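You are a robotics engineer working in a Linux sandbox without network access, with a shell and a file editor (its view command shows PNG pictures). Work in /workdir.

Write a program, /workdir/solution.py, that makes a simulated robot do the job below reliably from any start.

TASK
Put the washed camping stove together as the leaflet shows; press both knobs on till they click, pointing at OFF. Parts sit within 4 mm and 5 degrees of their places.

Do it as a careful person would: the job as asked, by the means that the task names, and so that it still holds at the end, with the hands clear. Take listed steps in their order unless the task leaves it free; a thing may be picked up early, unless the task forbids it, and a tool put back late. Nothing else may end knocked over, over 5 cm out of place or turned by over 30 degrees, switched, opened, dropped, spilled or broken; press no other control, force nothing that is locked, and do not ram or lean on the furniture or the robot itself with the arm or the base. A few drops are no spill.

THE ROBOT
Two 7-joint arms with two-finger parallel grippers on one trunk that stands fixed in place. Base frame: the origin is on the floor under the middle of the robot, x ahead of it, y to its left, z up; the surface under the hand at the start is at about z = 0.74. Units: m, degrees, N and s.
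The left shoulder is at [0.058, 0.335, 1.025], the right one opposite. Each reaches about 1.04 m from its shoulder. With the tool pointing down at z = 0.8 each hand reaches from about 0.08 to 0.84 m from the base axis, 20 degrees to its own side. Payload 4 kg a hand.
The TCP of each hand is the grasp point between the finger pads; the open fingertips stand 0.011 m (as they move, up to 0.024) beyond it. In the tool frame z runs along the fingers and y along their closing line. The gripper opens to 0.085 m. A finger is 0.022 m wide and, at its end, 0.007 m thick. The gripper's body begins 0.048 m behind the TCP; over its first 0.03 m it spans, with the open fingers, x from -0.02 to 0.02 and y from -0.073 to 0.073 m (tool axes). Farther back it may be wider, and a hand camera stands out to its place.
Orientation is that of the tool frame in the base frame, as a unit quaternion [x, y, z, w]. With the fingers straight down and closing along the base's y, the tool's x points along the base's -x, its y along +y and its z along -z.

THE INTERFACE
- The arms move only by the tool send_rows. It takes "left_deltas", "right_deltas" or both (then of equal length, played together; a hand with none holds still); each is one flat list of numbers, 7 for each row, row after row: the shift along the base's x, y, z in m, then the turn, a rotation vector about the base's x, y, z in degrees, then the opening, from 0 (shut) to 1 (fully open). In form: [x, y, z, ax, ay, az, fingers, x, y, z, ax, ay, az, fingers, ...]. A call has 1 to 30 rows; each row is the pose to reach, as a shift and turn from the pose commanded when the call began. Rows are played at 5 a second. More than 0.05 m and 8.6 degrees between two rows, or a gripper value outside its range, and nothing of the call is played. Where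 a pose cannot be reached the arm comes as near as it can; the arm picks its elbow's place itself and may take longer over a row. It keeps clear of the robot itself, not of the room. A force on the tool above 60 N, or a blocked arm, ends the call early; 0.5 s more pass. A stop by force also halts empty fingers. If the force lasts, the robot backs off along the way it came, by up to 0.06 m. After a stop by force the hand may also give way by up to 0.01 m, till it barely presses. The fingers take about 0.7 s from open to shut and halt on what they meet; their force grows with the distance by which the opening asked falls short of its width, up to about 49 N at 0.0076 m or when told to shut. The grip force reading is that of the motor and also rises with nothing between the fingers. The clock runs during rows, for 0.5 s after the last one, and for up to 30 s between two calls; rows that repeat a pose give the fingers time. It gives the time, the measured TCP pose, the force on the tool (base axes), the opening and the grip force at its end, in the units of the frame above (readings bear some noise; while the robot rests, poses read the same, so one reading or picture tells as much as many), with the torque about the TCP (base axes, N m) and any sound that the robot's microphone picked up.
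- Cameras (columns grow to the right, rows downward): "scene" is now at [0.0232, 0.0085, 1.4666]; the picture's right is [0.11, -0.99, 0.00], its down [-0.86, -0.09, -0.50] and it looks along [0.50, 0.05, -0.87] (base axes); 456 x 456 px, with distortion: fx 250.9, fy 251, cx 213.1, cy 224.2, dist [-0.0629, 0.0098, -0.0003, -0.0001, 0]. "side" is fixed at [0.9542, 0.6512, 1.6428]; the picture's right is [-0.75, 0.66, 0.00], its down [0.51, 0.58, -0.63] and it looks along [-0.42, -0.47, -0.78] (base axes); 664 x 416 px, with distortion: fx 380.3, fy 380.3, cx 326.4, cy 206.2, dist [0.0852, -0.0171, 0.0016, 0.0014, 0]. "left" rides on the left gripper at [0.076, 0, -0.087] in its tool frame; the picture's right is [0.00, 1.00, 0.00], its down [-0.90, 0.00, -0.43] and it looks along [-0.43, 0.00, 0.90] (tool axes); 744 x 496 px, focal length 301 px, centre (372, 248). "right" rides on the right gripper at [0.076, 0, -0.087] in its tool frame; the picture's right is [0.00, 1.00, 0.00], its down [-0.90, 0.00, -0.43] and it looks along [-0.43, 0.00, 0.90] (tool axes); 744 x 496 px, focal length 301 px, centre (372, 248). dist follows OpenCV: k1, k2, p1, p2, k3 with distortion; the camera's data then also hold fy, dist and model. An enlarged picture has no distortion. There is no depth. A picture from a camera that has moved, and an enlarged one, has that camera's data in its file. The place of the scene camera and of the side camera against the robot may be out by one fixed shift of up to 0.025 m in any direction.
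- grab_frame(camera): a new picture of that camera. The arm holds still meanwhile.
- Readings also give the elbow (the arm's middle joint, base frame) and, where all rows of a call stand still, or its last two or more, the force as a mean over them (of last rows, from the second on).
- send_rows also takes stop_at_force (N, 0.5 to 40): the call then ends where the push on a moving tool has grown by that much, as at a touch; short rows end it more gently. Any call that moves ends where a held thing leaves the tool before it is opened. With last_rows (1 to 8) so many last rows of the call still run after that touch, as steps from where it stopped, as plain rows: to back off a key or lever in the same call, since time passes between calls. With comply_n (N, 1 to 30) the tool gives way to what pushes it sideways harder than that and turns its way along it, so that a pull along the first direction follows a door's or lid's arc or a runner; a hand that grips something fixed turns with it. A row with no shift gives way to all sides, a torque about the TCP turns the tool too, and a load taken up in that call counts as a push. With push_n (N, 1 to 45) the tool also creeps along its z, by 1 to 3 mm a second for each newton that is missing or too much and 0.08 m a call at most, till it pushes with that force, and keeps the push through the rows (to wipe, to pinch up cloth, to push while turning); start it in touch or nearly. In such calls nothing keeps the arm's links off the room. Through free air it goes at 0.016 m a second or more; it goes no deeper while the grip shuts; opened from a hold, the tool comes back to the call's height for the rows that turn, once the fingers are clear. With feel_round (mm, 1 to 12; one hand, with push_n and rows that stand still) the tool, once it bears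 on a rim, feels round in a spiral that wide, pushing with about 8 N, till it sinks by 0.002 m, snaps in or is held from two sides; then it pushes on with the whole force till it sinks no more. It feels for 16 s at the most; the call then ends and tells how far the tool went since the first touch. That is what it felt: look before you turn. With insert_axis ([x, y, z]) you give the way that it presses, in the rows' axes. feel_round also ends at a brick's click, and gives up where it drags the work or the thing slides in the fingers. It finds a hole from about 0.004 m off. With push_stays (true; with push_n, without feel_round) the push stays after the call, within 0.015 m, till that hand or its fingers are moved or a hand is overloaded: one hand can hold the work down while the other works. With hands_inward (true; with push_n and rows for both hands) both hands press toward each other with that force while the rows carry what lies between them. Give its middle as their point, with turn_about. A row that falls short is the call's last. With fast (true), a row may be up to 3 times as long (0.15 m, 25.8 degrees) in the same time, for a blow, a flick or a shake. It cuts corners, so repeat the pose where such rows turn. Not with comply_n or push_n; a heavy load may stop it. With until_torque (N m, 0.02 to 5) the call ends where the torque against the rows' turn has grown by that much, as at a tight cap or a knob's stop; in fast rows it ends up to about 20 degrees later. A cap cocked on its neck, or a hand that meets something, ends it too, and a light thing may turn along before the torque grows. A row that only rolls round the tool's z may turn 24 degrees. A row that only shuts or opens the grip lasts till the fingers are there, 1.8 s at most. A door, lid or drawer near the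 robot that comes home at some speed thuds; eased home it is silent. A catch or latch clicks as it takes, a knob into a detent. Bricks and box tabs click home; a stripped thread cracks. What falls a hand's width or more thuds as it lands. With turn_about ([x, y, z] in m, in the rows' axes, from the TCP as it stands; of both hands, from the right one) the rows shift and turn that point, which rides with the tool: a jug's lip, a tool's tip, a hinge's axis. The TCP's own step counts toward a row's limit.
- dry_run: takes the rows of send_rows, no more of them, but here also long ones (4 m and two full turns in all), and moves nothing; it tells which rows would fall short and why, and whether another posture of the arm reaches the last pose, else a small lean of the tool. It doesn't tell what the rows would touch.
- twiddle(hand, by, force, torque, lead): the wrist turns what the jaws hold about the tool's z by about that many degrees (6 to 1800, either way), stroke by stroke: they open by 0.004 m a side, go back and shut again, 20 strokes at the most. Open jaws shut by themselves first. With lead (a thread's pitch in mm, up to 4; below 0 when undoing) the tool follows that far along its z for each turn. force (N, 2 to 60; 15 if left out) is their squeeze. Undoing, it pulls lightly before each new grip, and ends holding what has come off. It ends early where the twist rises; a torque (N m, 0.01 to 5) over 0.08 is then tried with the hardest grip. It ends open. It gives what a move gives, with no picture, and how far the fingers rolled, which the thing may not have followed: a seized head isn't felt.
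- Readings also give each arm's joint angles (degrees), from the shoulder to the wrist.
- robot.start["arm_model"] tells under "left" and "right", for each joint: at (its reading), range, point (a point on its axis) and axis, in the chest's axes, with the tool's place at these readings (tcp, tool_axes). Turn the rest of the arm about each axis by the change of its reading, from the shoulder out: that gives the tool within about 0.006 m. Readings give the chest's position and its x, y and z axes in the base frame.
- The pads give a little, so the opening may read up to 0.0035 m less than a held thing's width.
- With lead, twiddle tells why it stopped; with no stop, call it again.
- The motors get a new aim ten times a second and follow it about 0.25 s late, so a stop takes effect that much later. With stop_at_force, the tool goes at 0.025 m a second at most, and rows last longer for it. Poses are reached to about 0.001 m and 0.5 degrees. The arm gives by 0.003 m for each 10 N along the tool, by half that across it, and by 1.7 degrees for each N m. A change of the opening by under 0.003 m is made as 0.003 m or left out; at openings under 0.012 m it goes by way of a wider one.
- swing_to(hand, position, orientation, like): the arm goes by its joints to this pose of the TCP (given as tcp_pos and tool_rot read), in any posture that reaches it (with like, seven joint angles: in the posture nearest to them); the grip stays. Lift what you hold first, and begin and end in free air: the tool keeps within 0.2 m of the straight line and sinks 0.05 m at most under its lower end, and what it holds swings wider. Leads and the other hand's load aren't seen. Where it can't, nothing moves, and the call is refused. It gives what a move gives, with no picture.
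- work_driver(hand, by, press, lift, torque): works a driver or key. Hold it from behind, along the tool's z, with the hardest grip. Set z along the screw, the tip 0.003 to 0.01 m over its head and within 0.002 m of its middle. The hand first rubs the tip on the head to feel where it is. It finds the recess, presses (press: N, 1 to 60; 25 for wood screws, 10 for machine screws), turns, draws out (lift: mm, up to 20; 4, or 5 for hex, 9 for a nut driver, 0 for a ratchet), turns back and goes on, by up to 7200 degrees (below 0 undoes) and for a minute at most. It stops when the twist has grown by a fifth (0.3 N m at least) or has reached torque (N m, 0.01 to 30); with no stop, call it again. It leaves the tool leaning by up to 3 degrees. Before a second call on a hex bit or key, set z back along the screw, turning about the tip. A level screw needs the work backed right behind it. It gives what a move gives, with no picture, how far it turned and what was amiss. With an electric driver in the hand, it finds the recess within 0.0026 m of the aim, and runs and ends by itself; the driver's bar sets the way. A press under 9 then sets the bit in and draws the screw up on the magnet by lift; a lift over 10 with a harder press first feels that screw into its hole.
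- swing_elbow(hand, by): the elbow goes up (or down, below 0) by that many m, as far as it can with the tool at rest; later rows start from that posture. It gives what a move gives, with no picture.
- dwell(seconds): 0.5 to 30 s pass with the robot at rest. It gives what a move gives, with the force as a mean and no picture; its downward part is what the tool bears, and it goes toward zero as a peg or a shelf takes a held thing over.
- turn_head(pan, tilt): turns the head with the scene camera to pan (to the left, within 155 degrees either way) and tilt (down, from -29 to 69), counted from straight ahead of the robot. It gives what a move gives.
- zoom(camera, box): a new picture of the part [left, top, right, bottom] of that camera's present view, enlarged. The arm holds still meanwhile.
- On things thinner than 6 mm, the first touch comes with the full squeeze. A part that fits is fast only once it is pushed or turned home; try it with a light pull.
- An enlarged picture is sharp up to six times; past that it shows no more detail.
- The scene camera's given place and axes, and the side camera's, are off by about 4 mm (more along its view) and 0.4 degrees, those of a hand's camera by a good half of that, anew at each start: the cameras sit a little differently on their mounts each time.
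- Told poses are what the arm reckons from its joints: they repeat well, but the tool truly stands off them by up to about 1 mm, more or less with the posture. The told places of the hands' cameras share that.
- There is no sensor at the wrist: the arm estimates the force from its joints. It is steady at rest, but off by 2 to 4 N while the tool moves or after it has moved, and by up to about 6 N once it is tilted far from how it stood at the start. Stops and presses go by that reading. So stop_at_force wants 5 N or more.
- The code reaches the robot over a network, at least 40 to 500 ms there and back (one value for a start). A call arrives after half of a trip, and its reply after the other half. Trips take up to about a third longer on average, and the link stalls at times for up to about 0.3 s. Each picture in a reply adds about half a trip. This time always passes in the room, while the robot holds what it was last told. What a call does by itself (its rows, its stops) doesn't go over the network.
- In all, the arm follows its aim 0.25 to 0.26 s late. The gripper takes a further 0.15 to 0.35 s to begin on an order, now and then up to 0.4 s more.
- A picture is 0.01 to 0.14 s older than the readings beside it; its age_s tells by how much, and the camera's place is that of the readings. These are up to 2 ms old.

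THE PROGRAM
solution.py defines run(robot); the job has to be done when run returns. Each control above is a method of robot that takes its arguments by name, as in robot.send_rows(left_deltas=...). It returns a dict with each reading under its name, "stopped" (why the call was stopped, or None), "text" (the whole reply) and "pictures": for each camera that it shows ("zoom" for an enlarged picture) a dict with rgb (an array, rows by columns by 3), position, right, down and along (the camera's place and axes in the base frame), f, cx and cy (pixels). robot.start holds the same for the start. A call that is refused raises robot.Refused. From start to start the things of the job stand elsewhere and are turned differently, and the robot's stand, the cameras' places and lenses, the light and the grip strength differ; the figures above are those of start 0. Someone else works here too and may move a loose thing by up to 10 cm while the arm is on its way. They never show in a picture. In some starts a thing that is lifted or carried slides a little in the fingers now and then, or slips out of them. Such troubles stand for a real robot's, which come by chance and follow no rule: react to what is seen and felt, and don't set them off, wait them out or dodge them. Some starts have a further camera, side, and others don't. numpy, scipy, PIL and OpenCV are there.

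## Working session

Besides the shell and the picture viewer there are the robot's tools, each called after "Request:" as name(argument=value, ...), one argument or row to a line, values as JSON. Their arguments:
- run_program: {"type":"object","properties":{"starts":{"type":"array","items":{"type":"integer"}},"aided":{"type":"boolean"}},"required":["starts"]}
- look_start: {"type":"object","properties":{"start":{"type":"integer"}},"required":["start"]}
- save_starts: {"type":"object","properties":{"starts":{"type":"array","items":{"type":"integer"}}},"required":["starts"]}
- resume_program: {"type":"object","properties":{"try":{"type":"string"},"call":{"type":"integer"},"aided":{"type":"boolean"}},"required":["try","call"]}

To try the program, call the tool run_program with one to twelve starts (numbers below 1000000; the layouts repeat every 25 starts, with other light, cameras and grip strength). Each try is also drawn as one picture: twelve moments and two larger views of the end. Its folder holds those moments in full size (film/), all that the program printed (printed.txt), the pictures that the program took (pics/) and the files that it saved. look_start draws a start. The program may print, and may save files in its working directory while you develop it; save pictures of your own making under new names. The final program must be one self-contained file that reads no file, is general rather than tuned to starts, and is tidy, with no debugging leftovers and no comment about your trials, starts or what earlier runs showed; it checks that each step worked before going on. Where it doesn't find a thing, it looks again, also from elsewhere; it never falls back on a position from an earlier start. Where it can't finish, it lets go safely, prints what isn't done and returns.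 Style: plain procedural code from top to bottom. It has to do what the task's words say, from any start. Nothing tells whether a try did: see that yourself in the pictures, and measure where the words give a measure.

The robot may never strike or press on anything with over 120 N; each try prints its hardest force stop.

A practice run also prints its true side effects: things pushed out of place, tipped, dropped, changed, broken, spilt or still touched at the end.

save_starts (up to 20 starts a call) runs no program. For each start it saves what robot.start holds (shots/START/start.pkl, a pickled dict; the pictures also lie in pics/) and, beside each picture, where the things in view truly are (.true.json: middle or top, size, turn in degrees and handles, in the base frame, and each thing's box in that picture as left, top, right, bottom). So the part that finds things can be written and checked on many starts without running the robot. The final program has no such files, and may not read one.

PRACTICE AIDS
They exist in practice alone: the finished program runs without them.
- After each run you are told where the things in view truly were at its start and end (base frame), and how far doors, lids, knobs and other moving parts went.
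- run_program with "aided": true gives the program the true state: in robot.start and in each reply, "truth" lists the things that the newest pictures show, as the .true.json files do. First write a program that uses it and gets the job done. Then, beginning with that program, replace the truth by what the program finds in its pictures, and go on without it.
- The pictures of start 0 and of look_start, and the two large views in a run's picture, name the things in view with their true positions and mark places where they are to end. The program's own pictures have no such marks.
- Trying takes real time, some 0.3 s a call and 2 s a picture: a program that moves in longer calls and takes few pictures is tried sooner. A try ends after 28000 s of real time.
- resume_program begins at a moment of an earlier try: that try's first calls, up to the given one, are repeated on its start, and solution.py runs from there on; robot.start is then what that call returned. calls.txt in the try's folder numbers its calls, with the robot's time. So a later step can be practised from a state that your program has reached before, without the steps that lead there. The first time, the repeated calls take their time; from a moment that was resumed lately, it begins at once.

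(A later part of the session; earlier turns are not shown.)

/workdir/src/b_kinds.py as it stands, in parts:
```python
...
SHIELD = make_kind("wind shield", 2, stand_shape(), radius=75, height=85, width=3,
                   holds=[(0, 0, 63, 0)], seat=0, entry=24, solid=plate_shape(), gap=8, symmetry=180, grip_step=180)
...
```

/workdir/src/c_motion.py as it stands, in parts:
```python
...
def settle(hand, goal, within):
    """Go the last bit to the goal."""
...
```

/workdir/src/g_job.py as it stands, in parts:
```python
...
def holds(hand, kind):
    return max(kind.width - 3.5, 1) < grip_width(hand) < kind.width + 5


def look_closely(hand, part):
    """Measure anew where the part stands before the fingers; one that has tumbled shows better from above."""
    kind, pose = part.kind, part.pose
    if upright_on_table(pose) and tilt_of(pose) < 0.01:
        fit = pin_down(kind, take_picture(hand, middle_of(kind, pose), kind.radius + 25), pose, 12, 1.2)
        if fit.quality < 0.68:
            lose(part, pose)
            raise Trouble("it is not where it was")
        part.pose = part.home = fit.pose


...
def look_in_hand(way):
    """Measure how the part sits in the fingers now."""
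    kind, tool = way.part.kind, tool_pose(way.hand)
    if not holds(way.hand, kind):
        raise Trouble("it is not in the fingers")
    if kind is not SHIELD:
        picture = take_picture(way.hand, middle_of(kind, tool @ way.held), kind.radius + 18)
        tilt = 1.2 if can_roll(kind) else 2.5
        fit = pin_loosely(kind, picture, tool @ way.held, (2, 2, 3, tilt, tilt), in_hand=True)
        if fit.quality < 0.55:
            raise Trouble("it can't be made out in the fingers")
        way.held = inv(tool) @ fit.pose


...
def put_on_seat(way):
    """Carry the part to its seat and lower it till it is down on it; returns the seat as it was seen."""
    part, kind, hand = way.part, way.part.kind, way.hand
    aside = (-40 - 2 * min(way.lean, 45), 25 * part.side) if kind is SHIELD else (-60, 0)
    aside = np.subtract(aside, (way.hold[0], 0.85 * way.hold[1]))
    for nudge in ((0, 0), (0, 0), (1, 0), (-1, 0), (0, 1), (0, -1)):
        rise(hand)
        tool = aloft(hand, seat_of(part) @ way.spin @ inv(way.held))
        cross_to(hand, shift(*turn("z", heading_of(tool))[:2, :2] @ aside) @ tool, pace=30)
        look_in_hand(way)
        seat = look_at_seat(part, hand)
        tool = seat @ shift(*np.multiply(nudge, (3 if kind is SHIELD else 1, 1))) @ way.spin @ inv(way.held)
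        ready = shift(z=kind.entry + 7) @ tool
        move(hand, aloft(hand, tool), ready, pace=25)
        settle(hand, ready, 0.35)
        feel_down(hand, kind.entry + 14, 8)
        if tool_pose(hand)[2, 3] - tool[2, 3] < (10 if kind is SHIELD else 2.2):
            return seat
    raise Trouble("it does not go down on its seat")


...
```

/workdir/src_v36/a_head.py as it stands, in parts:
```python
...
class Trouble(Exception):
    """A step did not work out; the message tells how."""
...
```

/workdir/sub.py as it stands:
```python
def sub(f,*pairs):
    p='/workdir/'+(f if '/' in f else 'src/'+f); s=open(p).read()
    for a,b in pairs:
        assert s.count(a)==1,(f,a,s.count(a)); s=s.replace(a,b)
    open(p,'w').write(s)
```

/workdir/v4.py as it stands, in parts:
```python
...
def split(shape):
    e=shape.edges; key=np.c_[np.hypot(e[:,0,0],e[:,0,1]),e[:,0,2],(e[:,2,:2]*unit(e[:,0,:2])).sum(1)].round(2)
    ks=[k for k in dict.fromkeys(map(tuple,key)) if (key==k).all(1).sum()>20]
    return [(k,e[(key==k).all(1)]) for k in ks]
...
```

Request:
run_program(
  starts=[648,649,650,651,652,653,654,655,656,657,658,659],
)

```text
start 648: the program ran to its end; ended at 595 s after 351 calls; force stops 0; side effects: none; picture: runs/057_start648/film.png
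truly, at the start (base frame, m): drip ring middle [0.551, 0.299, 0.747], turned -86.0 degrees; large burner body middle [0.463, 0.138, 0.75], turned -164.0 degrees; large flame ring middle [0.452, 0.029, 0.748], turned -104.0 degrees; large burner cap middle [0.54, 0.526, 0.747], turned 151.0 degrees; pan support middle [0.739, 0.254, 0.768], turned -110.0 degrees; wind shield middle [0.62, 0.413, 0.786], turned -86.0 degrees; drip ring middle [0.512, -0.374, 0.747], turned -93.0 degrees; small burner body middle [0.456, -0.252, 0.75], turned -173.0 degrees; small flame ring middle [0.494, -0.153, 0.748], turned -100.0 degrees; small burner cap middle [0.596, -0.589, 0.747], turned 26.0 degrees; pan support middle [0.695, -0.35, 0.768], turned -70.0 degrees; wind shield middle [0.716, -0.515, 0.786], turned -96.0 degrees; stove knob middle [0.472, -0.046, 0.75], turned 131.0 degrees; stove knob middle [0.413, -0.153, 0.75], turned 72.0 degrees; camping stove middle [0.657, -0.05, 0.781], turned -90.0 degrees
truly, at the end (base frame, m): drip ring middle [0.675, 0.044, 0.805], turned -117.0 degrees; large burner body middle [0.674, 0.044, 0.813], turned -155.0 degrees; large flame ring middle [0.675, 0.044, 0.825], turned -85.0 degrees; large burner cap middle [0.676, 0.044, 0.835], turned 110.0 degrees; pan support middle [0.676, 0.044, 0.826], turned -180.0 degrees; wind shield middle [0.665, 0.136, 0.84], turned -90.0 degrees; drip ring middle [0.674, -0.145, 0.805], turned -72.0 degrees; small burner body middle [0.674, -0.145, 0.813], turned -166.0 degrees; small flame ring middle [0.675, -0.144, 0.825], turned -100.0 degrees; small burner cap middle [0.676, -0.144, 0.835], turned 76.0 degrees; pan support middle [0.674, -0.144, 0.826], turned 0.0 degrees;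 wind shield middle [0.665, -0.236, 0.84], turned -90.0 degrees; stove knob middle [0.57, -0.018, 0.811], turned -90.0 degrees; stove knob middle [0.57, -0.082, 0.811], turned -90.0 degrees; shield stand middle [0.62, 0.413, 0.755], turned -86.0 degrees
The knob (left): it is not where it was
The stove is put together.

start 649: the program ran to its end; ended at 621 s after 385 calls; force stops 0; side effects: none; picture: runs/057_start649/film.png
truly, at the start (base frame, m): drip ring middle [0.501, 0.392, 0.747], turned -9.0 degrees; large burner body middle [0.465, 0.197, 0.75], turned -123.0 degrees; large flame ring middle [0.411, -0.163, 0.748], turned 22.0 degrees; large burner cap middle [0.565, 0.526, 0.747], turned 148.0 degrees; pan support middle [0.714, 0.303, 0.768], turned 154.0 degrees; wind shield middle [0.674, 0.439, 0.786], turned -84.0 degrees; drip ring middle [0.53, -0.321, 0.747], turned -88.0 degrees; small burner body middle [0.427, -0.249, 0.75], turned -70.0 degrees; small flame ring middle [0.434, -0.028, 0.748], turned -1.0 degrees; small burner cap middle [0.458, -0.495, 0.747], turned 54.0 degrees; pan support middle [0.695, -0.3, 0.768], turned -70.0 degrees; wind shield middle [0.646, -0.44, 0.786], turned -99.0 degrees; stove knob middle [0.479, 0.103, 0.75], turned -93.0 degrees; stove knob middle [0.502, -0.094, 0.75], turned 66.0 degrees; shield stand middle [0.674, 0.439, 0.755], turned -84.0 degrees; camping stove middle [0.657, 0.0, 0.781], turned -90.0 degrees
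truly, at the end (base frame, m): drip ring middle [0.673, 0.095, 0.805], turned -30.0 degrees; large burner body middle [0.675, 0.095, 0.813], turned -117.0 degrees; large flame ring middle [0.675, 0.094, 0.825], turned 170.0 degrees; large burner cap middle [0.676, 0.094, 0.835], turned 108.0 degrees; pan support middle [0.676, 0.093, 0.826], turned 90.0 degrees; wind shield middle [0.664, 0.186, 0.84], turned -90.0 degrees; drip ring middle [0.675, -0.095, 0.805], turned -69.0 degrees; small burner body middle [0.674, -0.095, 0.813], turned -59.0 degrees; small flame ring middle [0.675, -0.095, 0.825], turned -22.0 degrees; small burner cap middle [0.675, -0.095, 0.835], turned 94.0 degrees; pan support middle [0.675, -0.095, 0.826], turned 0.0 degrees; wind shield middle [0.664, -0.186, 0.84], turned -90.0 degrees; stove knob middle [0.57, 0.032, 0.811], turned -91.0 degrees; stove knob middle [0.57, -0.032, 0.811], turned -91.0 degrees; shield stand middle [0.646, -0.439, 0.755], turned -100.0 degrees
The large flame ring (left): it does not sit right
The stove is put together.

start 650: the program ran to its end; ended at 584 s after 322 calls; force stops 0; side effects: none; picture: runs/057_start650/film.png
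truly, at the start (base frame, m): drip ring middle [0.552, 0.363, 0.747], turned -95.0 degrees; large burner body middle [0.404, 0.31, 0.75], turned 148.0 degrees; large flame ring middle [0.458, 0.156, 0.748], turned -81.0 degrees; large burner cap middle [0.461, 0.53, 0.747], turned -128.0 degrees; pan support middle [0.717, 0.344, 0.768], turned -176.0 degrees; wind shield middle [0.75, 0.474, 0.786], turned -82.0 degrees; drip ring middle [0.498, -0.318, 0.747], turned -3.0 degrees; small burner body middle [0.479, -0.119, 0.75], turned -24.0 degrees; small flame ring middle [0.412, -0.05, 0.748], turned -4.0 degrees; small burner cap middle [0.539, -0.437, 0.747], turned 28.0 degrees; pan support middle [0.695, -0.25, 0.768], turned -70.0 degrees; wind shield middle [0.792, -0.402, 0.786], turned -112.0 degrees; stove knob middle [0.444, 0.078, 0.75], turned -54.0 degrees; stove knob middle [0.492, 0.005, 0.75], turned -142.0 degrees; camping stove middle [0.658, 0.05, 0.781], turned -90.0 degrees
truly, at the end (base frame, m): drip ring middle [0.674, 0.144, 0.805], turned -114.0 degrees; large burner body middle [0.674, 0.144, 0.813], turned 128.0 degrees; large flame ring middle [0.675, 0.144, 0.825], turned -81.0 degrees; large burner cap middle [0.675, 0.143, 0.835], turned -179.0 degrees; pan support middle [0.675, 0.143, 0.826], turned 180.0 degrees; wind shield middle [0.664, 0.235, 0.84], turned -90.0 degrees; drip ring middle [0.674, -0.045, 0.805], turned 26.0 degrees; small burner body middle [0.674, -0.045, 0.813], turned -34.0 degrees; small flame ring middle [0.675, -0.045, 0.825], turned -33.0 degrees; small burner cap middle [0.675, -0.045, 0.835], turned 58.0 degrees; pan support middle [0.674, -0.046, 0.826], turned 0.0 degrees; wind shield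 middle [0.665, -0.136, 0.84], turned -90.0 degrees; stove knob middle [0.57, 0.082, 0.811], turned -90.0 degrees; stove knob middle [0.57, 0.018, 0.811], turned -90.0 degrees
The stove is put together.

start 651: the program ran to its end; ended at 493 s after 337 calls; force stops 0; side effects: none; picture: runs/057_start651/film.png
truly, at the start (base frame, m): drip ring middle [0.632, 0.402, 0.747], turned -89.0 degrees; large burner body middle [0.563, 0.283, 0.75], turned -87.0 degrees; large flame ring middle [0.577, 0.206, 0.748], turned -94.0 degrees; large burner cap middle [0.613, 0.625, 0.747], turned -128.0 degrees; pan support middle [0.891, 0.411, 0.768], turned -10.0 degrees; wind shield middle [0.648, 0.493, 0.786], turned -90.0 degrees; drip ring middle [0.602, -0.218, 0.747], turned -77.0 degrees; small burner body middle [0.571, -0.082, 0.75], turned -50.0 degrees; small flame ring middle [0.524, 0.038, 0.748], turned 106.0 degrees; small burner cap middle [0.574, -0.387, 0.747], turned -180.0 degrees; pan support middle [0.795, -0.2, 0.768], turned -70.0 degrees; wind shield middle [0.749, -0.334, 0.786], turned -83.0 degrees; stove knob middle [0.607, 0.129, 0.75], turned 173.0 degrees; stove knob middle [0.59, 0.069, 0.75], turned -8.0 degrees; shield stand middle [0.648, 0.493, 0.755], turned -90.0 degrees
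truly, at the end (base frame, m): drip ring middle [0.774, 0.195, 0.805], turned -140.0 degrees; large burner body middle [0.774, 0.195, 0.813], turned -67.0 degrees; large flame ring middle [0.774, 0.194, 0.825], turned -93.0 degrees; large burner cap middle [0.774, 0.193, 0.835], turned -169.0 degrees; pan support middle [0.774, 0.194, 0.826], turned -90.0 degrees; wind shield middle [0.764, 0.286, 0.84], turned -90.0 degrees; drip ring middle [0.774, 0.005, 0.805], turned -117.0 degrees; small burner body middle [0.774, 0.005, 0.813], turned -20.0 degrees; small flame ring middle [0.774, 0.006, 0.825], turned 126.0 degrees; small burner cap middle [0.774, 0.006, 0.835], turned -139.0 degrees; pan support middle [0.774, 0.006, 0.826], turned 0.0 degrees; wind shield middle [0.765, -0.086, 0.84], turned -90.0 degrees; stove knob middle [0.67, 0.132, 0.811], turned -89.0 degrees; stove knob middle [0.67, 0.068, 0.811], turned -90.0 degrees; shield stand middle [0.648, 0.493, 0.755], turned -90.0 degrees
The stove is put together.

start 652: the program ran to its end; ended at 613 s after 335 calls; force stops 0; side effects: none; picture: runs/057_start652/film.png
truly, at the start (base frame, m): drip ring middle [0.621, 0.336, 0.747], turned -92.0 degrees; large burner body middle [0.485, -0.112, 0.75], turned -101.0 degrees; large flame ring middle [0.41, 0.168, 0.748], turned 65.0 degrees; large burner cap middle [0.511, 0.463, 0.747], turned -69.0 degrees; pan support middle [0.789, 0.31, 0.768], turned -99.0 degrees; wind shield middle [0.657, 0.467, 0.786], turned -67.0 degrees; drip ring middle [0.524, -0.324, 0.747], turned -171.0 degrees; small burner body middle [0.434, -0.183, 0.75], turned -86.0 degrees; small flame ring middle [0.417, 0.015, 0.748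], turned 122.0 degrees; small burner cap middle [0.517, -0.552, 0.747], turned 42.0 degrees; pan support middle [0.695, -0.3, 0.768], turned -70.0 degrees; wind shield middle [0.575, -0.455, 0.786], turned -102.0 degrees; stove knob middle [0.5, 0.056, 0.75], turned 123.0 degrees; stove knob middle [0.494, -0.041, 0.75], turned -63.0 degrees; camping stove middle [0.657, 0.0, 0.781], turned -90.0 degrees; shield stand middle [0.575, -0.455, 0.755], turned -102.0 degrees
truly, at the end (base frame, m): drip ring middle [0.675, 0.094, 0.805], turned -111.0 degrees; large burner body middle [0.675, 0.095, 0.813], turned -141.0 degrees; large flame ring middle [0.675, 0.094, 0.825], turned 65.0 degrees; large burner cap middle [0.676, 0.094, 0.835], turned -109.0 degrees; pan support middle [0.676, 0.095, 0.826], turned 180.0 degrees; wind shield middle [0.665, 0.186, 0.84], turned -90.0 degrees; drip ring middle [0.674, -0.094, 0.805], turned -151.0 degrees; small burner body middle [0.674, -0.095, 0.813], turned -86.0 degrees; small flame ring middle [0.674, -0.095, 0.825], turned 102.0 degrees; small burner cap middle [0.674, -0.094, 0.835], turned 92.0 degrees; pan support middle [0.675, -0.095, 0.826], turned 0.0 degrees; wind shield middle [0.664, -0.186, 0.84], turned -90.0 degrees; stove knob middle [0.57, 0.032, 0.811], turned -90.0 degrees; stove knob middle [0.57, -0.032, 0.811], turned -90.0 degrees; shield stand middle [0.575, -0.455, 0.755], turned -102.0 degrees
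The stove is put together.

start 653: the program ran to its end; ended at 602 s after 369 calls; force stops 0; side effects: none; picture: runs/057_start653/film.png
truly, at the start (base frame, m): drip ring middle [0.556, 0.225, 0.747], turned -91.0 degrees; large burner body middle [0.515, 0.09, 0.75], turned -90.0 degrees; large flame ring middle [0.517, 0.011, 0.748], turned -106.0 degrees; large burner cap middle [0.488, 0.357, 0.747], turned -146.0 degrees; pan support middle [0.76, 0.197, 0.768], turned -167.0 degrees; wind shield middle [0.746, 0.358, 0.786], turned -66.0 degrees; drip ring middle [0.621, -0.437, 0.747], turned -28.0 degrees; small burner body middle [0.464, -0.356, 0.75], turned 111.0 degrees; small flame ring middle [0.536, -0.267, 0.748], turned -73.0 degrees; small burner cap middle [0.58, -0.577, 0.747], turned -149.0 degrees; pan support middle [0.837, -0.403, 0.768], turned 75.0 degrees; wind shield middle [0.776, -0.565, 0.786], turned -82.0 degrees; stove knob middle [0.493, -0.072, 0.75], turned 123.0 degrees; stove knob middle [0.554, -0.081, 0.75], turned -174.0 degrees; camping stove middle [0.707, -0.1, 0.781], turned -90.0 degrees; shield stand middle [0.746, 0.358, 0.755], turned -66.0 degrees
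truly, at the end (base frame, m): drip ring middle [0.725, -0.006, 0.805], turned -61.0 degrees; large burner body middle [0.724, -0.006, 0.813], turned -79.0 degrees; large flame ring middle [0.725, -0.006, 0.825], turned -126.0 degrees; large burner cap middle [0.724, -0.006, 0.835], turned -176.0 degrees; pan support middle [0.724, -0.006, 0.826], turned 179.0 degrees; wind shield middle [0.715, 0.086, 0.84], turned -90.0 degrees; drip ring middle [0.724, -0.195, 0.805], turned 1.0 degrees; small burner body middle [0.725, -0.195, 0.813], turned 121.0 degrees; small flame ring middle [0.725, -0.195, 0.825], turned -134.0 degrees; small burner cap middle [0.726, -0.195, 0.835], turned -109.0 degrees; pan support middle [0.725, -0.195, 0.826], turned 90.0 degrees; wind shield middle [0.713, -0.286, 0.84], turned -90.0 degrees; stove knob middle [0.62, -0.068, 0.811], turned -91.0 degrees; stove knob middle [0.62, -0.132, 0.811], turned -91.0 degrees
The small flame ring (right): stopped in row 6 (right hand): the held thing left the tool; the commanded pose is now the measured one
The small flame ring (right): stopped in row 13 (right hand): the held thing left the tool; the commanded pose is now the measured one
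The stove is put together.

start 654: the program ran to its end; ended at 483 s after 323 calls; force stops 0; side effects: none; picture: runs/057_start654/film.png
truly, at the start (base frame, m): drip ring middle [0.509, 0.323, 0.747], turned 13.0 degrees; large burner body middle [0.449, 0.183, 0.75], turned -88.0 degrees; large flame ring middle [0.471, 0.085, 0.748], turned 0.0 degrees; large burner cap middle [0.53, 0.527, 0.747], turned 150.0 degrees; pan support middle [0.695, 0.297, 0.768], turned 176.0 degrees; wind shield middle [0.67, 0.429, 0.786], turned -91.0 degrees; drip ring middle [0.568, -0.296, 0.747], turned -114.0 degrees; small burner body middle [0.436, -0.198, 0.75], turned -95.0 degrees; small flame ring middle [0.464, -0.125, 0.748], turned -111.0 degrees; small burner cap middle [0.432, -0.377, 0.747], turned 1.0 degrees; pan support middle [0.764, -0.304, 0.768], turned -93.0 degrees; wind shield middle [0.721, -0.457, 0.786], turned -110.0 degrees; stove knob middle [0.475, 0.014, 0.75], turned -62.0 degrees; stove knob middle [0.469, -0.057, 0.75], turned 30.0 degrees; camping stove middle [0.657, 0.0, 0.781], turned -90.0 degrees; shield stand middle [0.67, 0.429, 0.755], turned -91.0 degrees
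truly, at the end (base frame, m): drip ring middle [0.674, 0.094, 0.805], turned -6.0 degrees; large burner body middle [0.675, 0.095, 0.813], turned -88.0 degrees; large flame ring middle [0.674, 0.094, 0.825], turned 10.0 degrees; large burner cap middle [0.675, 0.094, 0.835], turned 109.0 degrees; pan support middle [0.675, 0.094, 0.826], turned 90.0 degrees; wind shield middle [0.664, 0.186, 0.84], turned -90.0 degrees; drip ring middle [0.675, -0.094, 0.805], turned -115.0 degrees; small burner body middle [0.674, -0.095, 0.813], turned -95.0 degrees; small flame ring middle [0.675, -0.095, 0.825], turned -120.0 degrees; small burner cap middle [0.676, -0.095, 0.835], turned 31.0 degrees; pan support middle [0.676, -0.095, 0.826], turned -90.0 degrees; wind shield middle [0.664, -0.186, 0.84], turned -90.0 degrees; stove knob middle [0.57, 0.032, 0.811], turned -90.0 degrees; stove knob middle [0.57, -0.032, 0.811], turned -90.0 degrees
The stove is put together.

start 655: the program ran to its end; ended at 505 s after 334 calls; force stops 0; side effects: none; picture: runs/057_start655/film.png
truly, at the start (base frame, m): drip ring middle [0.419, 0.391, 0.747], turned 61.0 degrees; large burner body middle [0.472, 0.227, 0.75], turned -105.0 degrees; large flame ring middle [0.434, 0.061, 0.748], turned -85.0 degrees; large burner cap middle [0.57, 0.517, 0.747], turned -42.0 degrees; pan support middle [0.659, 0.252, 0.768], turned -111.0 degrees; wind shield middle [0.642, 0.395, 0.786], turned -90.0 degrees; drip ring middle [0.452, -0.347, 0.747], turned -64.0 degrees; small burner body middle [0.506, -0.596, 0.75], turned 152.0 degrees; small flame ring middle [0.4, -0.148, 0.748], turned -94.0 degrees; small burner cap middle [0.717, -0.564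, 0.747], turned -9.0 degrees; pan support middle [0.645, -0.35, 0.768], turned -70.0 degrees; wind shield middle [0.582, -0.476, 0.786], turned -88.0 degrees; stove knob middle [0.396, -0.019, 0.75], turned 29.0 degrees; stove knob middle [0.432, -0.08, 0.75], turned -34.0 degrees; camping stove middle [0.607, -0.05, 0.781], turned -90.0 degrees; shield stand middle [0.642, 0.395, 0.755], turned -90.0 degrees
truly, at the end (base frame, m): drip ring middle [0.625, 0.044, 0.805], turned 2.0 degrees; large burner body middle [0.624, 0.044, 0.813], turned -126.0 degrees; large flame ring middle [0.625, 0.044, 0.825], turned -96.0 degrees; large burner cap middle [0.625, 0.043, 0.835], turned -92.0 degrees; pan support middle [0.625, 0.043, 0.826], turned 180.0 degrees; wind shield middle [0.615, 0.136, 0.84], turned -90.0 degrees; drip ring middle [0.625, -0.144, 0.805], turned -43.0 degrees; small burner body middle [0.624, -0.145, 0.813], turned -157.0 degrees; small flame ring middle [0.624, -0.144, 0.825], turned -104.0 degrees; small burner cap middle [0.624, -0.143, 0.835], turned 31.0 degrees; pan support middle [0.624, -0.143, 0.826], turned 0.0 degrees; wind shield middle [0.615, -0.236, 0.84], turned -90.0 degrees; stove knob middle [0.52, -0.018, 0.811], turned -90.0 degrees; stove knob middle [0.52, -0.082, 0.811], turned -90.0 degrees; shield stand middle [0.582, -0.476, 0.755], turned -88.0 degrees
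The stove is put together.

start 656: the program ran to its end; ended at 551 s after 342 calls; force stops 0; side effects: none; picture: runs/057_start656/film.png
truly, at the start (base frame, m): drip ring middle [0.485, 0.294, 0.747], turned -91.0 degrees; large burner body middle [0.489, 0.189, 0.75], turned -96.0 degrees; large flame ring middle [0.443, 0.104, 0.748], turned -90.0 degrees; large burner cap middle [0.491, 0.428, 0.747], turned -67.0 degrees; pan support middle [0.695, 0.3, 0.768], turned -110.0 degrees; wind shield middle [0.684, 0.458, 0.786], turned -93.0 degrees; drip ring middle [0.475, -0.281, 0.747], turned 14.0 degrees; small burner body middle [0.596, -0.481, 0.75], turned 95.0 degrees; small flame ring middle [0.488, -0.142, 0.748], turned 120.0 degrees; small burner cap middle [0.44, -0.442, 0.747], turned 137.0 degrees; pan support middle [0.695, -0.3, 0.768], turned -70.0 degrees; wind shield middle [0.754, -0.451, 0.786], turned -77.0 degrees; stove knob middle [0.467, 0.038, 0.75], turned 154.0 degrees; stove knob middle [0.498, -0.075, 0.75], turned -76.0 degrees; camping stove middle [0.657, 0.0, 0.781], turned -90.0 degrees; shield stand middle [0.684, 0.458, 0.755], turned -93.0 degrees
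truly, at the end (base frame, m): drip ring middle [0.675, 0.095, 0.805], turned -89.0 degrees; large burner body middle [0.675, 0.095, 0.813], turned -96.0 degrees; large flame ring middle [0.675, 0.096, 0.825], turned -80.0 degrees; large burner cap middle [0.675, 0.096, 0.835], turned -97.0 degrees; pan support middle [0.675, 0.094, 0.826], turned 180.0 degrees; wind shield middle [0.663, 0.187, 0.841], turned -90.0 degrees; drip ring middle [0.674, -0.095, 0.805], turned 23.0 degrees; small burner body middle [0.675, -0.095, 0.813], turned 135.0 degrees; small flame ring middle [0.675, -0.094, 0.825], turned 110.0 degrees; small burner cap middle [0.676, -0.094, 0.835], turned 177.0 degrees; pan support middle [0.675, -0.094, 0.826], turned 1.0 degrees; wind shield middle [0.664, -0.186, 0.84], turned -90.0 degrees; stove knob middle [0.57, 0.032, 0.811], turned -90.0 degrees; stove knob middle [0.57, -0.032, 0.811], turned -90.0 degrees
The stove is put together.

start 657: the program ran to its end; ended at 611 s after 380 calls; force stops 0; side effects: none; picture: runs/057_start657/film.png
truly, at the start (base frame, m): drip ring middle [0.48, 0.343, 0.747], turned -109.0 degrees; large burner body middle [0.534, 0.154, 0.75], turned -88.0 degrees; large flame ring middle [0.473, 0.002, 0.748], turned -110.0 degrees; large burner cap middle [0.646, 0.434, 0.747], turned -135.0 degrees; pan support middle [0.695, 0.2, 0.768], turned -110.0 degrees; wind shield middle [0.655, 0.325, 0.786], turned -90.0 degrees; drip ring middle [0.531, -0.386, 0.747], turned -88.0 degrees; small burner body middle [0.423, -0.361, 0.75], turned 50.0 degrees; small flame ring middle [0.486, -0.278, 0.748], turned -98.0 degrees; small burner cap middle [0.411, -0.458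, 0.747], turned -64.0 degrees; pan support middle [0.695, -0.4, 0.768], turned -70.0 degrees; wind shield middle [0.71, -0.56, 0.786], turned -70.0 degrees; stove knob middle [0.442, -0.077, 0.75], turned 99.0 degrees; stove knob middle [0.475, -0.184, 0.75], turned 145.0 degrees; shield stand middle [0.655, 0.325, 0.755], turned -90.0 degrees; camping stove middle [0.657, -0.1, 0.781], turned -90.0 degrees
truly, at the end (base frame, m): drip ring middle [0.674, -0.005, 0.805], turned -159.0 degrees; large burner body middle [0.674, -0.005, 0.813], turned -97.0 degrees; large flame ring middle [0.674, -0.005, 0.825], turned -120.0 degrees; large burner cap middle [0.673, -0.005, 0.835], turned 113.0 degrees; pan support middle [0.674, -0.005, 0.826], turned 180.0 degrees; wind shield middle [0.665, 0.085, 0.84], turned -90.0 degrees; drip ring middle [0.674, -0.194, 0.805], turned -80.0 degrees; small burner body middle [0.674, -0.195, 0.813], turned 60.0 degrees; small flame ring middle [0.675, -0.195, 0.825], turned -96.0 degrees; small burner cap middle [0.676, -0.194, 0.835], turned -34.0 degrees; pan support middle [0.675, -0.194, 0.826], turned 0.0 degrees; wind shield middle [0.664, -0.286, 0.84], turned -90.0 degrees; stove knob middle [0.57, -0.068, 0.811], turned -90.0 degrees; stove knob middle [0.57, -0.132, 0.811], turned -90.0 degrees
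The large burner cap (left): it is not where it was
The stove is put together.

start 658: the program ran to its end; ended at 578 s after 343 calls; force stops 0; side effects: none; picture: runs/057_start658/film.png
truly, at the start (base frame, m): drip ring middle [0.558, 0.352, 0.747], turned 77.0 degrees; large burner body middle [0.503, 0.237, 0.75], turned -97.0 degrees; large flame ring middle [0.494, 0.153, 0.748], turned -94.0 degrees; large burner cap middle [0.562, 0.6, 0.747], turned -86.0 degrees; pan support middle [0.798, 0.336, 0.768], turned -180.0 degrees; wind shield middle [0.63, 0.493, 0.786], turned -99.0 degrees; drip ring middle [0.517, -0.317, 0.747], turned 25.0 degrees; small burner body middle [0.585, -0.479, 0.75], turned 174.0 degrees; small flame ring middle [0.547, -0.141, 0.748], turned -128.0 degrees; small burner cap middle [0.464, -0.155, 0.747], turned -76.0 degrees; pan support middle [0.742, -0.253, 0.768], turned -69.0 degrees; wind shield middle [0.705, -0.375, 0.786], turned -90.0 degrees; stove knob middle [0.528, 0.065, 0.75], turned -105.0 degrees; stove knob middle [0.523, 0.0, 0.75], turned 91.0 degrees; camping stove middle [0.708, 0.05, 0.781], turned -90.0 degrees; shield stand middle [0.63, 0.493, 0.755], turned -99.0 degrees
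truly, at the end (base frame, m): drip ring middle [0.725, 0.144, 0.805], turned 47.0 degrees; large burner body middle [0.725, 0.145, 0.813], turned -107.0 degrees; large flame ring middle [0.725, 0.145, 0.825], turned -94.0 degrees; large burner cap middle [0.725, 0.144, 0.835], turned -136.0 degrees; pan support middle [0.726, 0.144, 0.826], turned 180.0 degrees; wind shield middle [0.714, 0.235, 0.84], turned -90.0 degrees; drip ring middle [0.724, -0.045, 0.805], turned 74.0 degrees; small burner body middle [0.723, -0.045, 0.813], turned -146.0 degrees; small flame ring middle [0.723, -0.044, 0.825], turned -128.0 degrees; small burner cap middle [0.723, -0.044, 0.835], turned -77.0 degrees; pan support middle [0.724, -0.044, 0.826], turned 0.0 degrees; wind shield middle [0.714, -0.136, 0.84], turned -90.0 degrees; stove knob middle [0.62, 0.082, 0.811], turned -90.0 degrees; stove knob middle [0.62, 0.018, 0.811], turned -90.0 degrees; shield stand middle [0.63, 0.494, 0.755], turned -99.0 degrees
The stove is put together.

start 659: the program ran to its end; ended at 667 s after 421 calls; force stops 0; side effects: none; picture: runs/057_start659/film.png
truly, at the start (base frame, m): drip ring middle [0.555, 0.175, 0.747], turned -91.0 degrees; large burner body middle [0.403, 0.107, 0.75], turned 130.0 degrees; large flame ring middle [0.47, -0.007, 0.748], turned -81.0 degrees; large burner cap middle [0.602, 0.454, 0.747], turned -61.0 degrees; pan support middle [0.726, 0.207, 0.768], turned -97.0 degrees; wind shield middle [0.623, 0.328, 0.786], turned -93.0 degrees; drip ring middle [0.491, -0.389, 0.747], turned 103.0 degrees; small burner body middle [0.423, -0.276, 0.75], turned 153.0 degrees; small flame ring middle [0.471, -0.201, 0.748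], turned -95.0 degrees; small burner cap middle [0.548, -0.505, 0.747], turned -59.0 degrees; pan support middle [0.695, -0.4, 0.768], turned -70.0 degrees; wind shield middle [0.72, -0.546, 0.786], turned -90.0 degrees; stove knob middle [0.457, -0.089, 0.75], turned 99.0 degrees; stove knob middle [0.426, -0.141, 0.75], turned 173.0 degrees; camping stove middle [0.657, -0.1, 0.781], turned -90.0 degrees; shield stand middle [0.623, 0.328, 0.755], turned -93.0 degrees
truly, at the end (base frame, m): drip ring middle [0.674, -0.005, 0.805], turned -117.0 degrees; large burner body middle [0.674, -0.005, 0.813], turned 134.0 degrees; large flame ring middle [0.674, -0.004, 0.825], turned 46.0 degrees; large burner cap middle [0.673, -0.005, 0.835], turned -107.0 degrees; pan support middle [0.673, -0.005, 0.826], turned -180.0 degrees; wind shield middle [0.664, 0.086, 0.84], turned -90.0 degrees; drip ring middle [0.675, -0.194, 0.805], turned 112.0 degrees; small burner body middle [0.674, -0.195, 0.813], turned 152.0 degrees; small flame ring middle [0.675, -0.194, 0.825], turned -97.0 degrees; small burner cap middle [0.675, -0.194, 0.835], turned -20.0 degrees; pan support middle [0.675, -0.194, 0.826], turned 0.0 degrees; wind shield middle [0.665, -0.286, 0.84], turned -90.0 degrees; stove knob middle [0.57, -0.068, 0.811], turned -90.0 degrees; stove knob middle [0.57, -0.132, 0.811], turned -90.0 degrees
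The large flame ring (left): stopped in row 7 (right hand): the held thing left the tool; the commanded pose is now the measured one
The right arm keeps its posture: it found no way there; nothing moved
The small flame ring (right): stopped in row 4 (right hand): the held thing left the tool; the commanded pose is now the measured one
The right arm keeps its posture: it found no way there; nothing moved
The small burner cap (right): it is not where it was
The pan support (left): stopped in row 7 (left hand): the held thing left the tool; the commanded pose is now the measured one
The stove is put together.
```

```bash
cd /workdir && cp solution.py solution_v37.py && rm -rf src_v37 && cp -r src src_v37 && ls runs/057_start649 runs/057_start649/film | head -40; ls runs/057_start649/pics | wc -l; head -5 runs/057_start649/calls.txt | cut -c1-250
```

```text
runs/057_start649:
calls.txt
film
film.png
pics
printed.txt
solution.py

runs/057_start649/film:
00_0s.png
01_22s.png
02_50s.png
03_91s.png
04_117s.png
05_149s.png
06_194s.png
07_246s.png
08_310s.png
09_427s.png
10_529s.png
11_621s.png
200
1 5.5 s send_rows
2 8.3 s send_rows
3 8.5 s zoom
4 8.8 s grab_frame
5 9.0 s zoom
```

View /workdir/runs/057_start649/film.png

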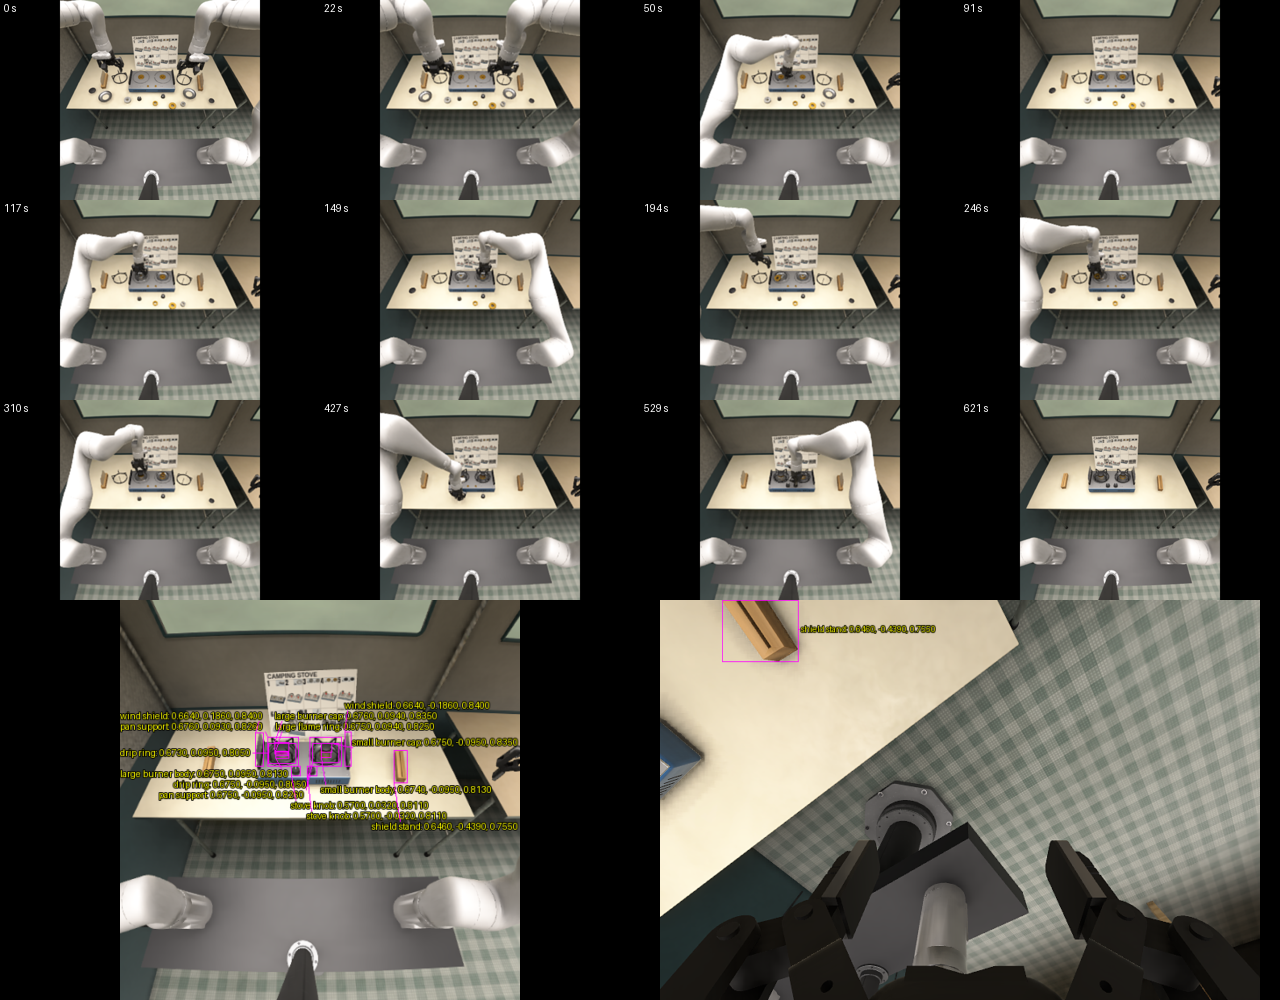

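```bash
cd /workdir && sed -n 95,175p runs/057_start649/calls.txt | tr '\n' ';' | cut -c1-3000; echo; ls runs/057_start649/pics | grep png | sed -n 28,60p | tr '\n' ' '; cat pv.py
```

```text
95 149.2 s send_rows;96 150.6 s send_rows;97 150.8 s zoom;98 152.3 s send_rows;99 156.9 s send_rows;100 162.4 s send_rows;101 163.3 s send_rows;102 165.0 s send_rows;103 165.1 s zoom;104 166.9 s send_rows;105 169.1 s send_rows;106 171.2 s send_rows;107 174.8 s send_rows;108 175.0 s zoom;109 175.3 s zoom;110 177.1 s send_rows;111 179.0 s send_rows;112 180.5 s send_rows;113 181.8 s send_rows;114 181.9 s zoom;115 184.0 s send_rows;116 184.2 s grab_frame;117 186.2 s send_rows;118 186.3 s grab_frame;119 188.4 s send_rows;120 188.5 s grab_frame;121 194.4 s send_rows;122 194.5 s grab_frame;123 194.8 s zoom;124 198.2 s send_rows;125 199.3 s send_rows;126 201.8 s send_rows;127 203.6 s send_rows;128 205.1 s send_rows;129 208.2 s send_rows;130 210.0 s send_rows;131 211.9 s send_rows;132 213.6 s send_rows;133 215.7 s send_rows;134 217.5 s send_rows;135 217.7 s grab_frame;136 219.4 s send_rows;137 219.6 s grab_frame;138 221.4 s send_rows;139 221.6 s grab_frame;140 228.0 s send_rows;141 228.2 s grab_frame;142 228.4 s zoom;143 232.0 s send_rows;144 232.1 s grab_frame;145 232.4 s zoom;146 235.3 s send_rows;147 236.9 s send_rows;148 237.1 s zoom;149 238.9 s send_rows;150 240.6 s send_rows;151 242.7 s send_rows;152 245.7 s send_rows;153 245.9 s zoom;154 246.2 s zoom;155 248.0 s send_rows;156 249.1 s send_rows;157 251.0 s send_rows;158 252.7 s send_rows;159 253.9 s send_rows;160 254.1 s zoom;161 255.6 s send_rows;162 260.2 s send_rows;163 264.9 s send_rows;164 266.6 s send_rows;165 266.7 s zoom;166 267.9 s send_rows;167 269.8 s send_rows;168 271.4 s send_rows;169 273.5 s send_rows;170 276.0 s send_rows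;171 276.1 s zoom;172 276.5 s zoom;173 278.4 s send_rows;174 279.5 s send_rows;175 280.6 s send_rows;

084_zoom.png 085_zoom.png 095_zoom.png 101_zoom.png 110_zoom.png 111_zoom.png 119_zoom.png 126_zoom.png 132_zoom.png 133_zoom.png 139_zoom.png 141_left.png 143_left.png 145_left.png 148_left.png 149_zoom.png 163_left.png 165_left.png 167_left.png 169_left.png 170_zoom.png 173_left.png 174_zoom.png 177_zoom.png 183_zoom.png 184_zoom.png 190_zoom.png 196_zoom.png 203_zoom.png 204_zoom.png 212_zoom.png 218_zoom.png 223_zoom.png import sys,pickle,cv2,numpy as np
ims=[]
for a in sys.argv[1:]:
    r,n=a.split(':'); import glob
    d=pickle.load(open(glob.glob('/workdir/runs/%s*/pic%03d.pkl'%(r,int(n)))[0],'rb'))
    im=cv2.imdecode(d['shot']['png'],1)[...,::-1]; ims.append(cv2.resize(im,(496,330)))
while len(ims)%3: ims.append(0*ims[0])
cv2.imwrite('/workdir/m.png',np.vstack([np.hstack(ims[i:i+3]) for i in range(0,len(ims),3)]))
```

```bash
cd /workdir && python3 - <<'E'
import cv2,numpy as np
names='126_zoom 132_zoom 133_zoom 139_zoom 149_zoom 170_zoom 174_zoom 177_zoom 190_zoom'.split()
ims=[cv2.resize(cv2.imread(f'runs/057_start649/pics/{n}.png'),(496,330)) for n in names]
for im,n in zip(ims,names): cv2.putText(im,n,(5,20),0,0.6,(0,0,255),2)
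cv2.imwrite('m.png',np.vstack([np.hstack(ims[i:i+3]) for i in range(0,9,3)]))
E
```

```text
(no output)
```

View /workdir/m.png

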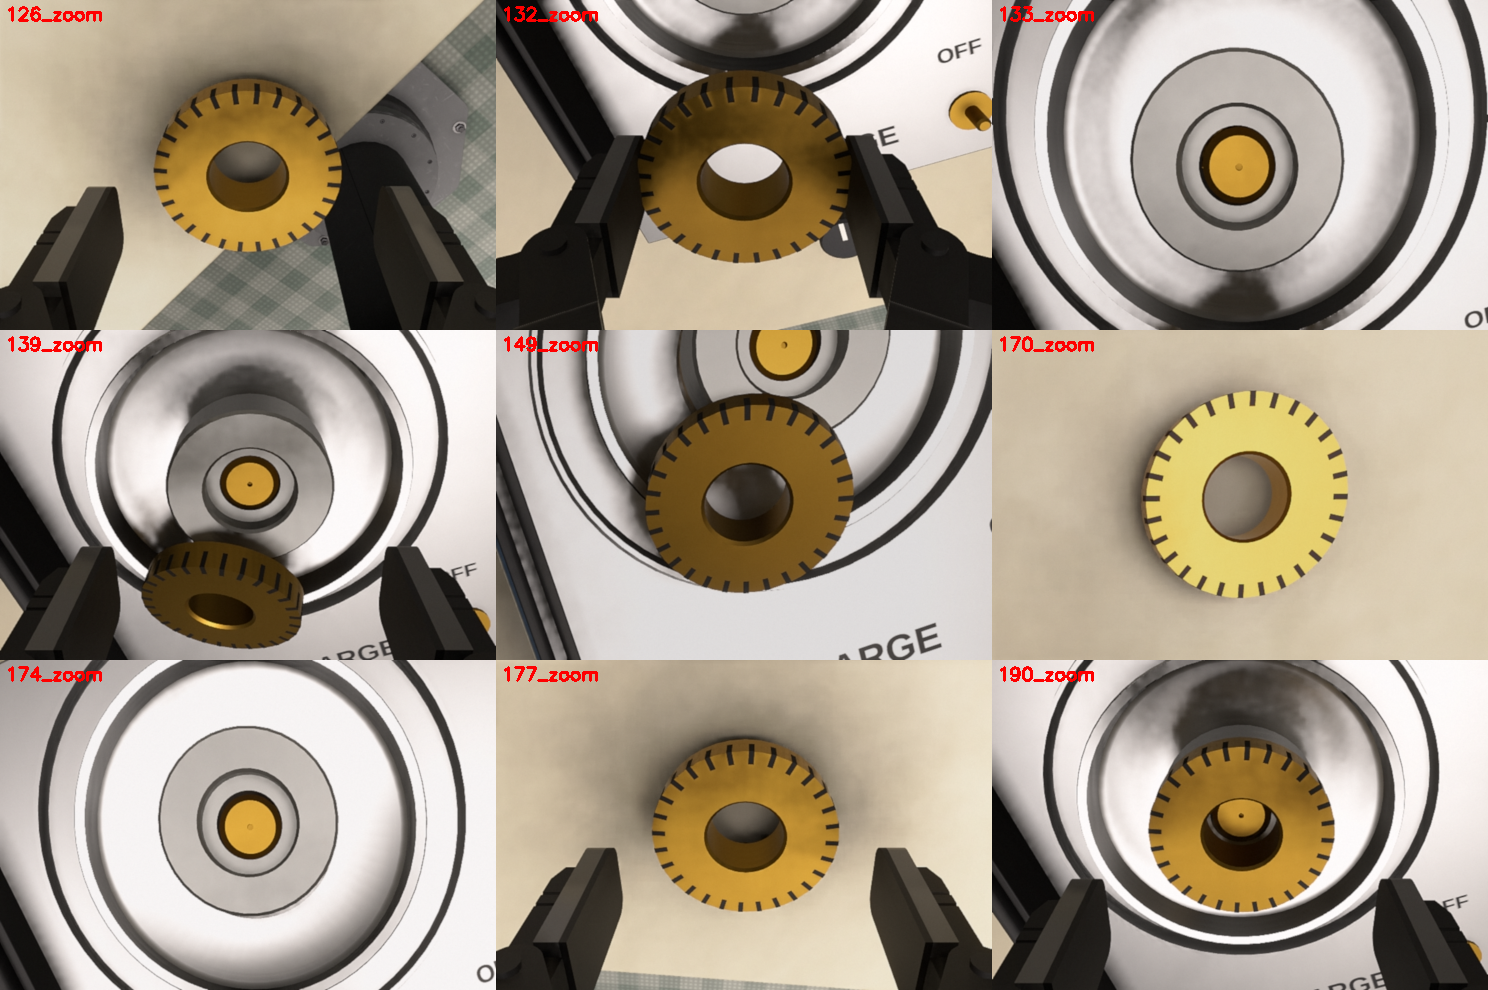

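```bash
cd /workdir && python3 - <<'E'
from sub import sub
sub('g_job.py',("""def look_closely(hand, part):""","""def check_hold(way):
    if not holds(way.hand, way.part.kind):
        raise Trouble("it is not in the fingers")


def look_closely(hand, part):"""),
("""    if not holds(way.hand, kind):
        raise Trouble("it is not in the fingers")
    if kind is not SHIELD:
        picture""","""    check_hold(way)
    if kind is not SHIELD:
        picture"""),
("""        settle(hand, ready, 0.35)
""","""        settle(hand, ready, 0.35)
        check_hold(way)
"""))
E
./build.sh && cat drop.sh && cat dev/autosnap.py && ls dev
```

```text
#!/bin/sh
cd /workdir; ./build.sh; cat dev/drop.py >> solution.py; echo "_P=$1; _RANGE=$2" >> solution.py; python3 -m py_compile solution.py


import glob as _gl,re as _re
_set_up=set_up
def set_up(robot):
    robot.start=dict(robot.start); z=_pk.load(open('/workdir/shots/0/start.pkl','rb')); robot.start['pictures']=z['pictures']
    robot.start.setdefault('arm_model',z['arm_model'])
    _set_up(robot); best=[]
    for f in [f for p in _SNAPS for f in _gl.glob('/workdir/runs/%s/snap*.pkl'%p)]:
        n=int(f[-8:-4]); L=open(_os.path.dirname(f)+'/calls.txt').read().split('\n')
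        t=[float(l.split()[1]) for l in L if l.split()[:1]==[str(n)]]
        if t: best.append((abs(t[0]-robot.start['clock']),f,n))
    d,f,n=min(best); print('SNAP',f,round(d,2))
    s=_pk.load(open(f,'rb')); _calls[0]=n
    for p,v in zip(world.parts,s.pop('parts')): vars(p).update(v)
    vars(world).update(s); _sv[0]=True
_sv=[False]; _survey=survey
def survey():
    if _sv[0]: _sv[0]=False; return
    _survey()
autosnap.py
drop.py
resume.py
snap.py
turnprobe.py
```

Request:
run_program(
  starts=[659],
  aided=true,
)

```text
start 659: the program ran to its end; ended at 636 s after 416 calls; force stops 0; side effects: none; picture: runs/058_start659/film.png
truly, at the start (base frame, m): drip ring middle [0.555, 0.175, 0.747], turned -91.0 degrees; large burner body middle [0.403, 0.107, 0.75], turned 130.0 degrees; large flame ring middle [0.47, -0.007, 0.748], turned -81.0 degrees; large burner cap middle [0.602, 0.454, 0.747], turned -61.0 degrees; pan support middle [0.726, 0.207, 0.768], turned -97.0 degrees; wind shield middle [0.623, 0.328, 0.786], turned -93.0 degrees; drip ring middle [0.491, -0.389, 0.747], turned 103.0 degrees; small burner body middle [0.423, -0.276, 0.75], turned 153.0 degrees; small flame ring middle [0.471, -0.201, 0.748], turned -95.0 degrees; small burner cap middle [0.548, -0.505, 0.747], turned -59.0 degrees; pan support middle [0.695, -0.4, 0.768], turned -70.0 degrees; wind shield middle [0.72, -0.546, 0.786], turned -90.0 degrees; stove knob middle [0.457, -0.089, 0.75], turned 99.0 degrees; stove knob middle [0.426, -0.141, 0.75], turned 173.0 degrees; camping stove middle [0.657, -0.1, 0.781], turned -90.0 degrees; shield stand middle [0.623, 0.328, 0.755], turned -93.0 degrees
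truly, at the end (base frame, m): drip ring middle [0.674, -0.005, 0.805], turned -120.0 degrees; large burner body middle [0.674, -0.005, 0.813], turned 135.0 degrees; large flame ring middle [0.674, -0.005, 0.825], turned -91.0 degrees; large burner cap middle [0.675, -0.005, 0.835], turned -110.0 degrees; pan support middle [0.674, -0.005, 0.826], turned -90.0 degrees; wind shield middle [0.664, 0.086, 0.84], turned -90.0 degrees; drip ring middle [0.674, -0.195, 0.805], turned 114.0 degrees; small burner body middle [0.674, -0.195, 0.813], turned 153.0 degrees; small flame ring middle [0.674, -0.194, 0.825], turned -105.0 degrees; small burner cap middle [0.675, -0.194, 0.835], turned -147.0 degrees; pan support middle [0.675, -0.194, 0.826], turned 0.0 degrees; wind shield middle [0.664, -0.286, 0.84], turned -90.0 degrees; stove knob middle [0.57, -0.068, 0.811], turned -89.0 degrees; stove knob middle [0.57, -0.132, 0.811], turned -90.0 degrees
The stove is put together.
JOINTS [-116.7   -2.2  -85.3   34.8  -17.1   -0.8  -86. ] [ 50.7 119.2  36.5 135.3  41.8  94.6 102.2]
END t=636 cpu=36
```

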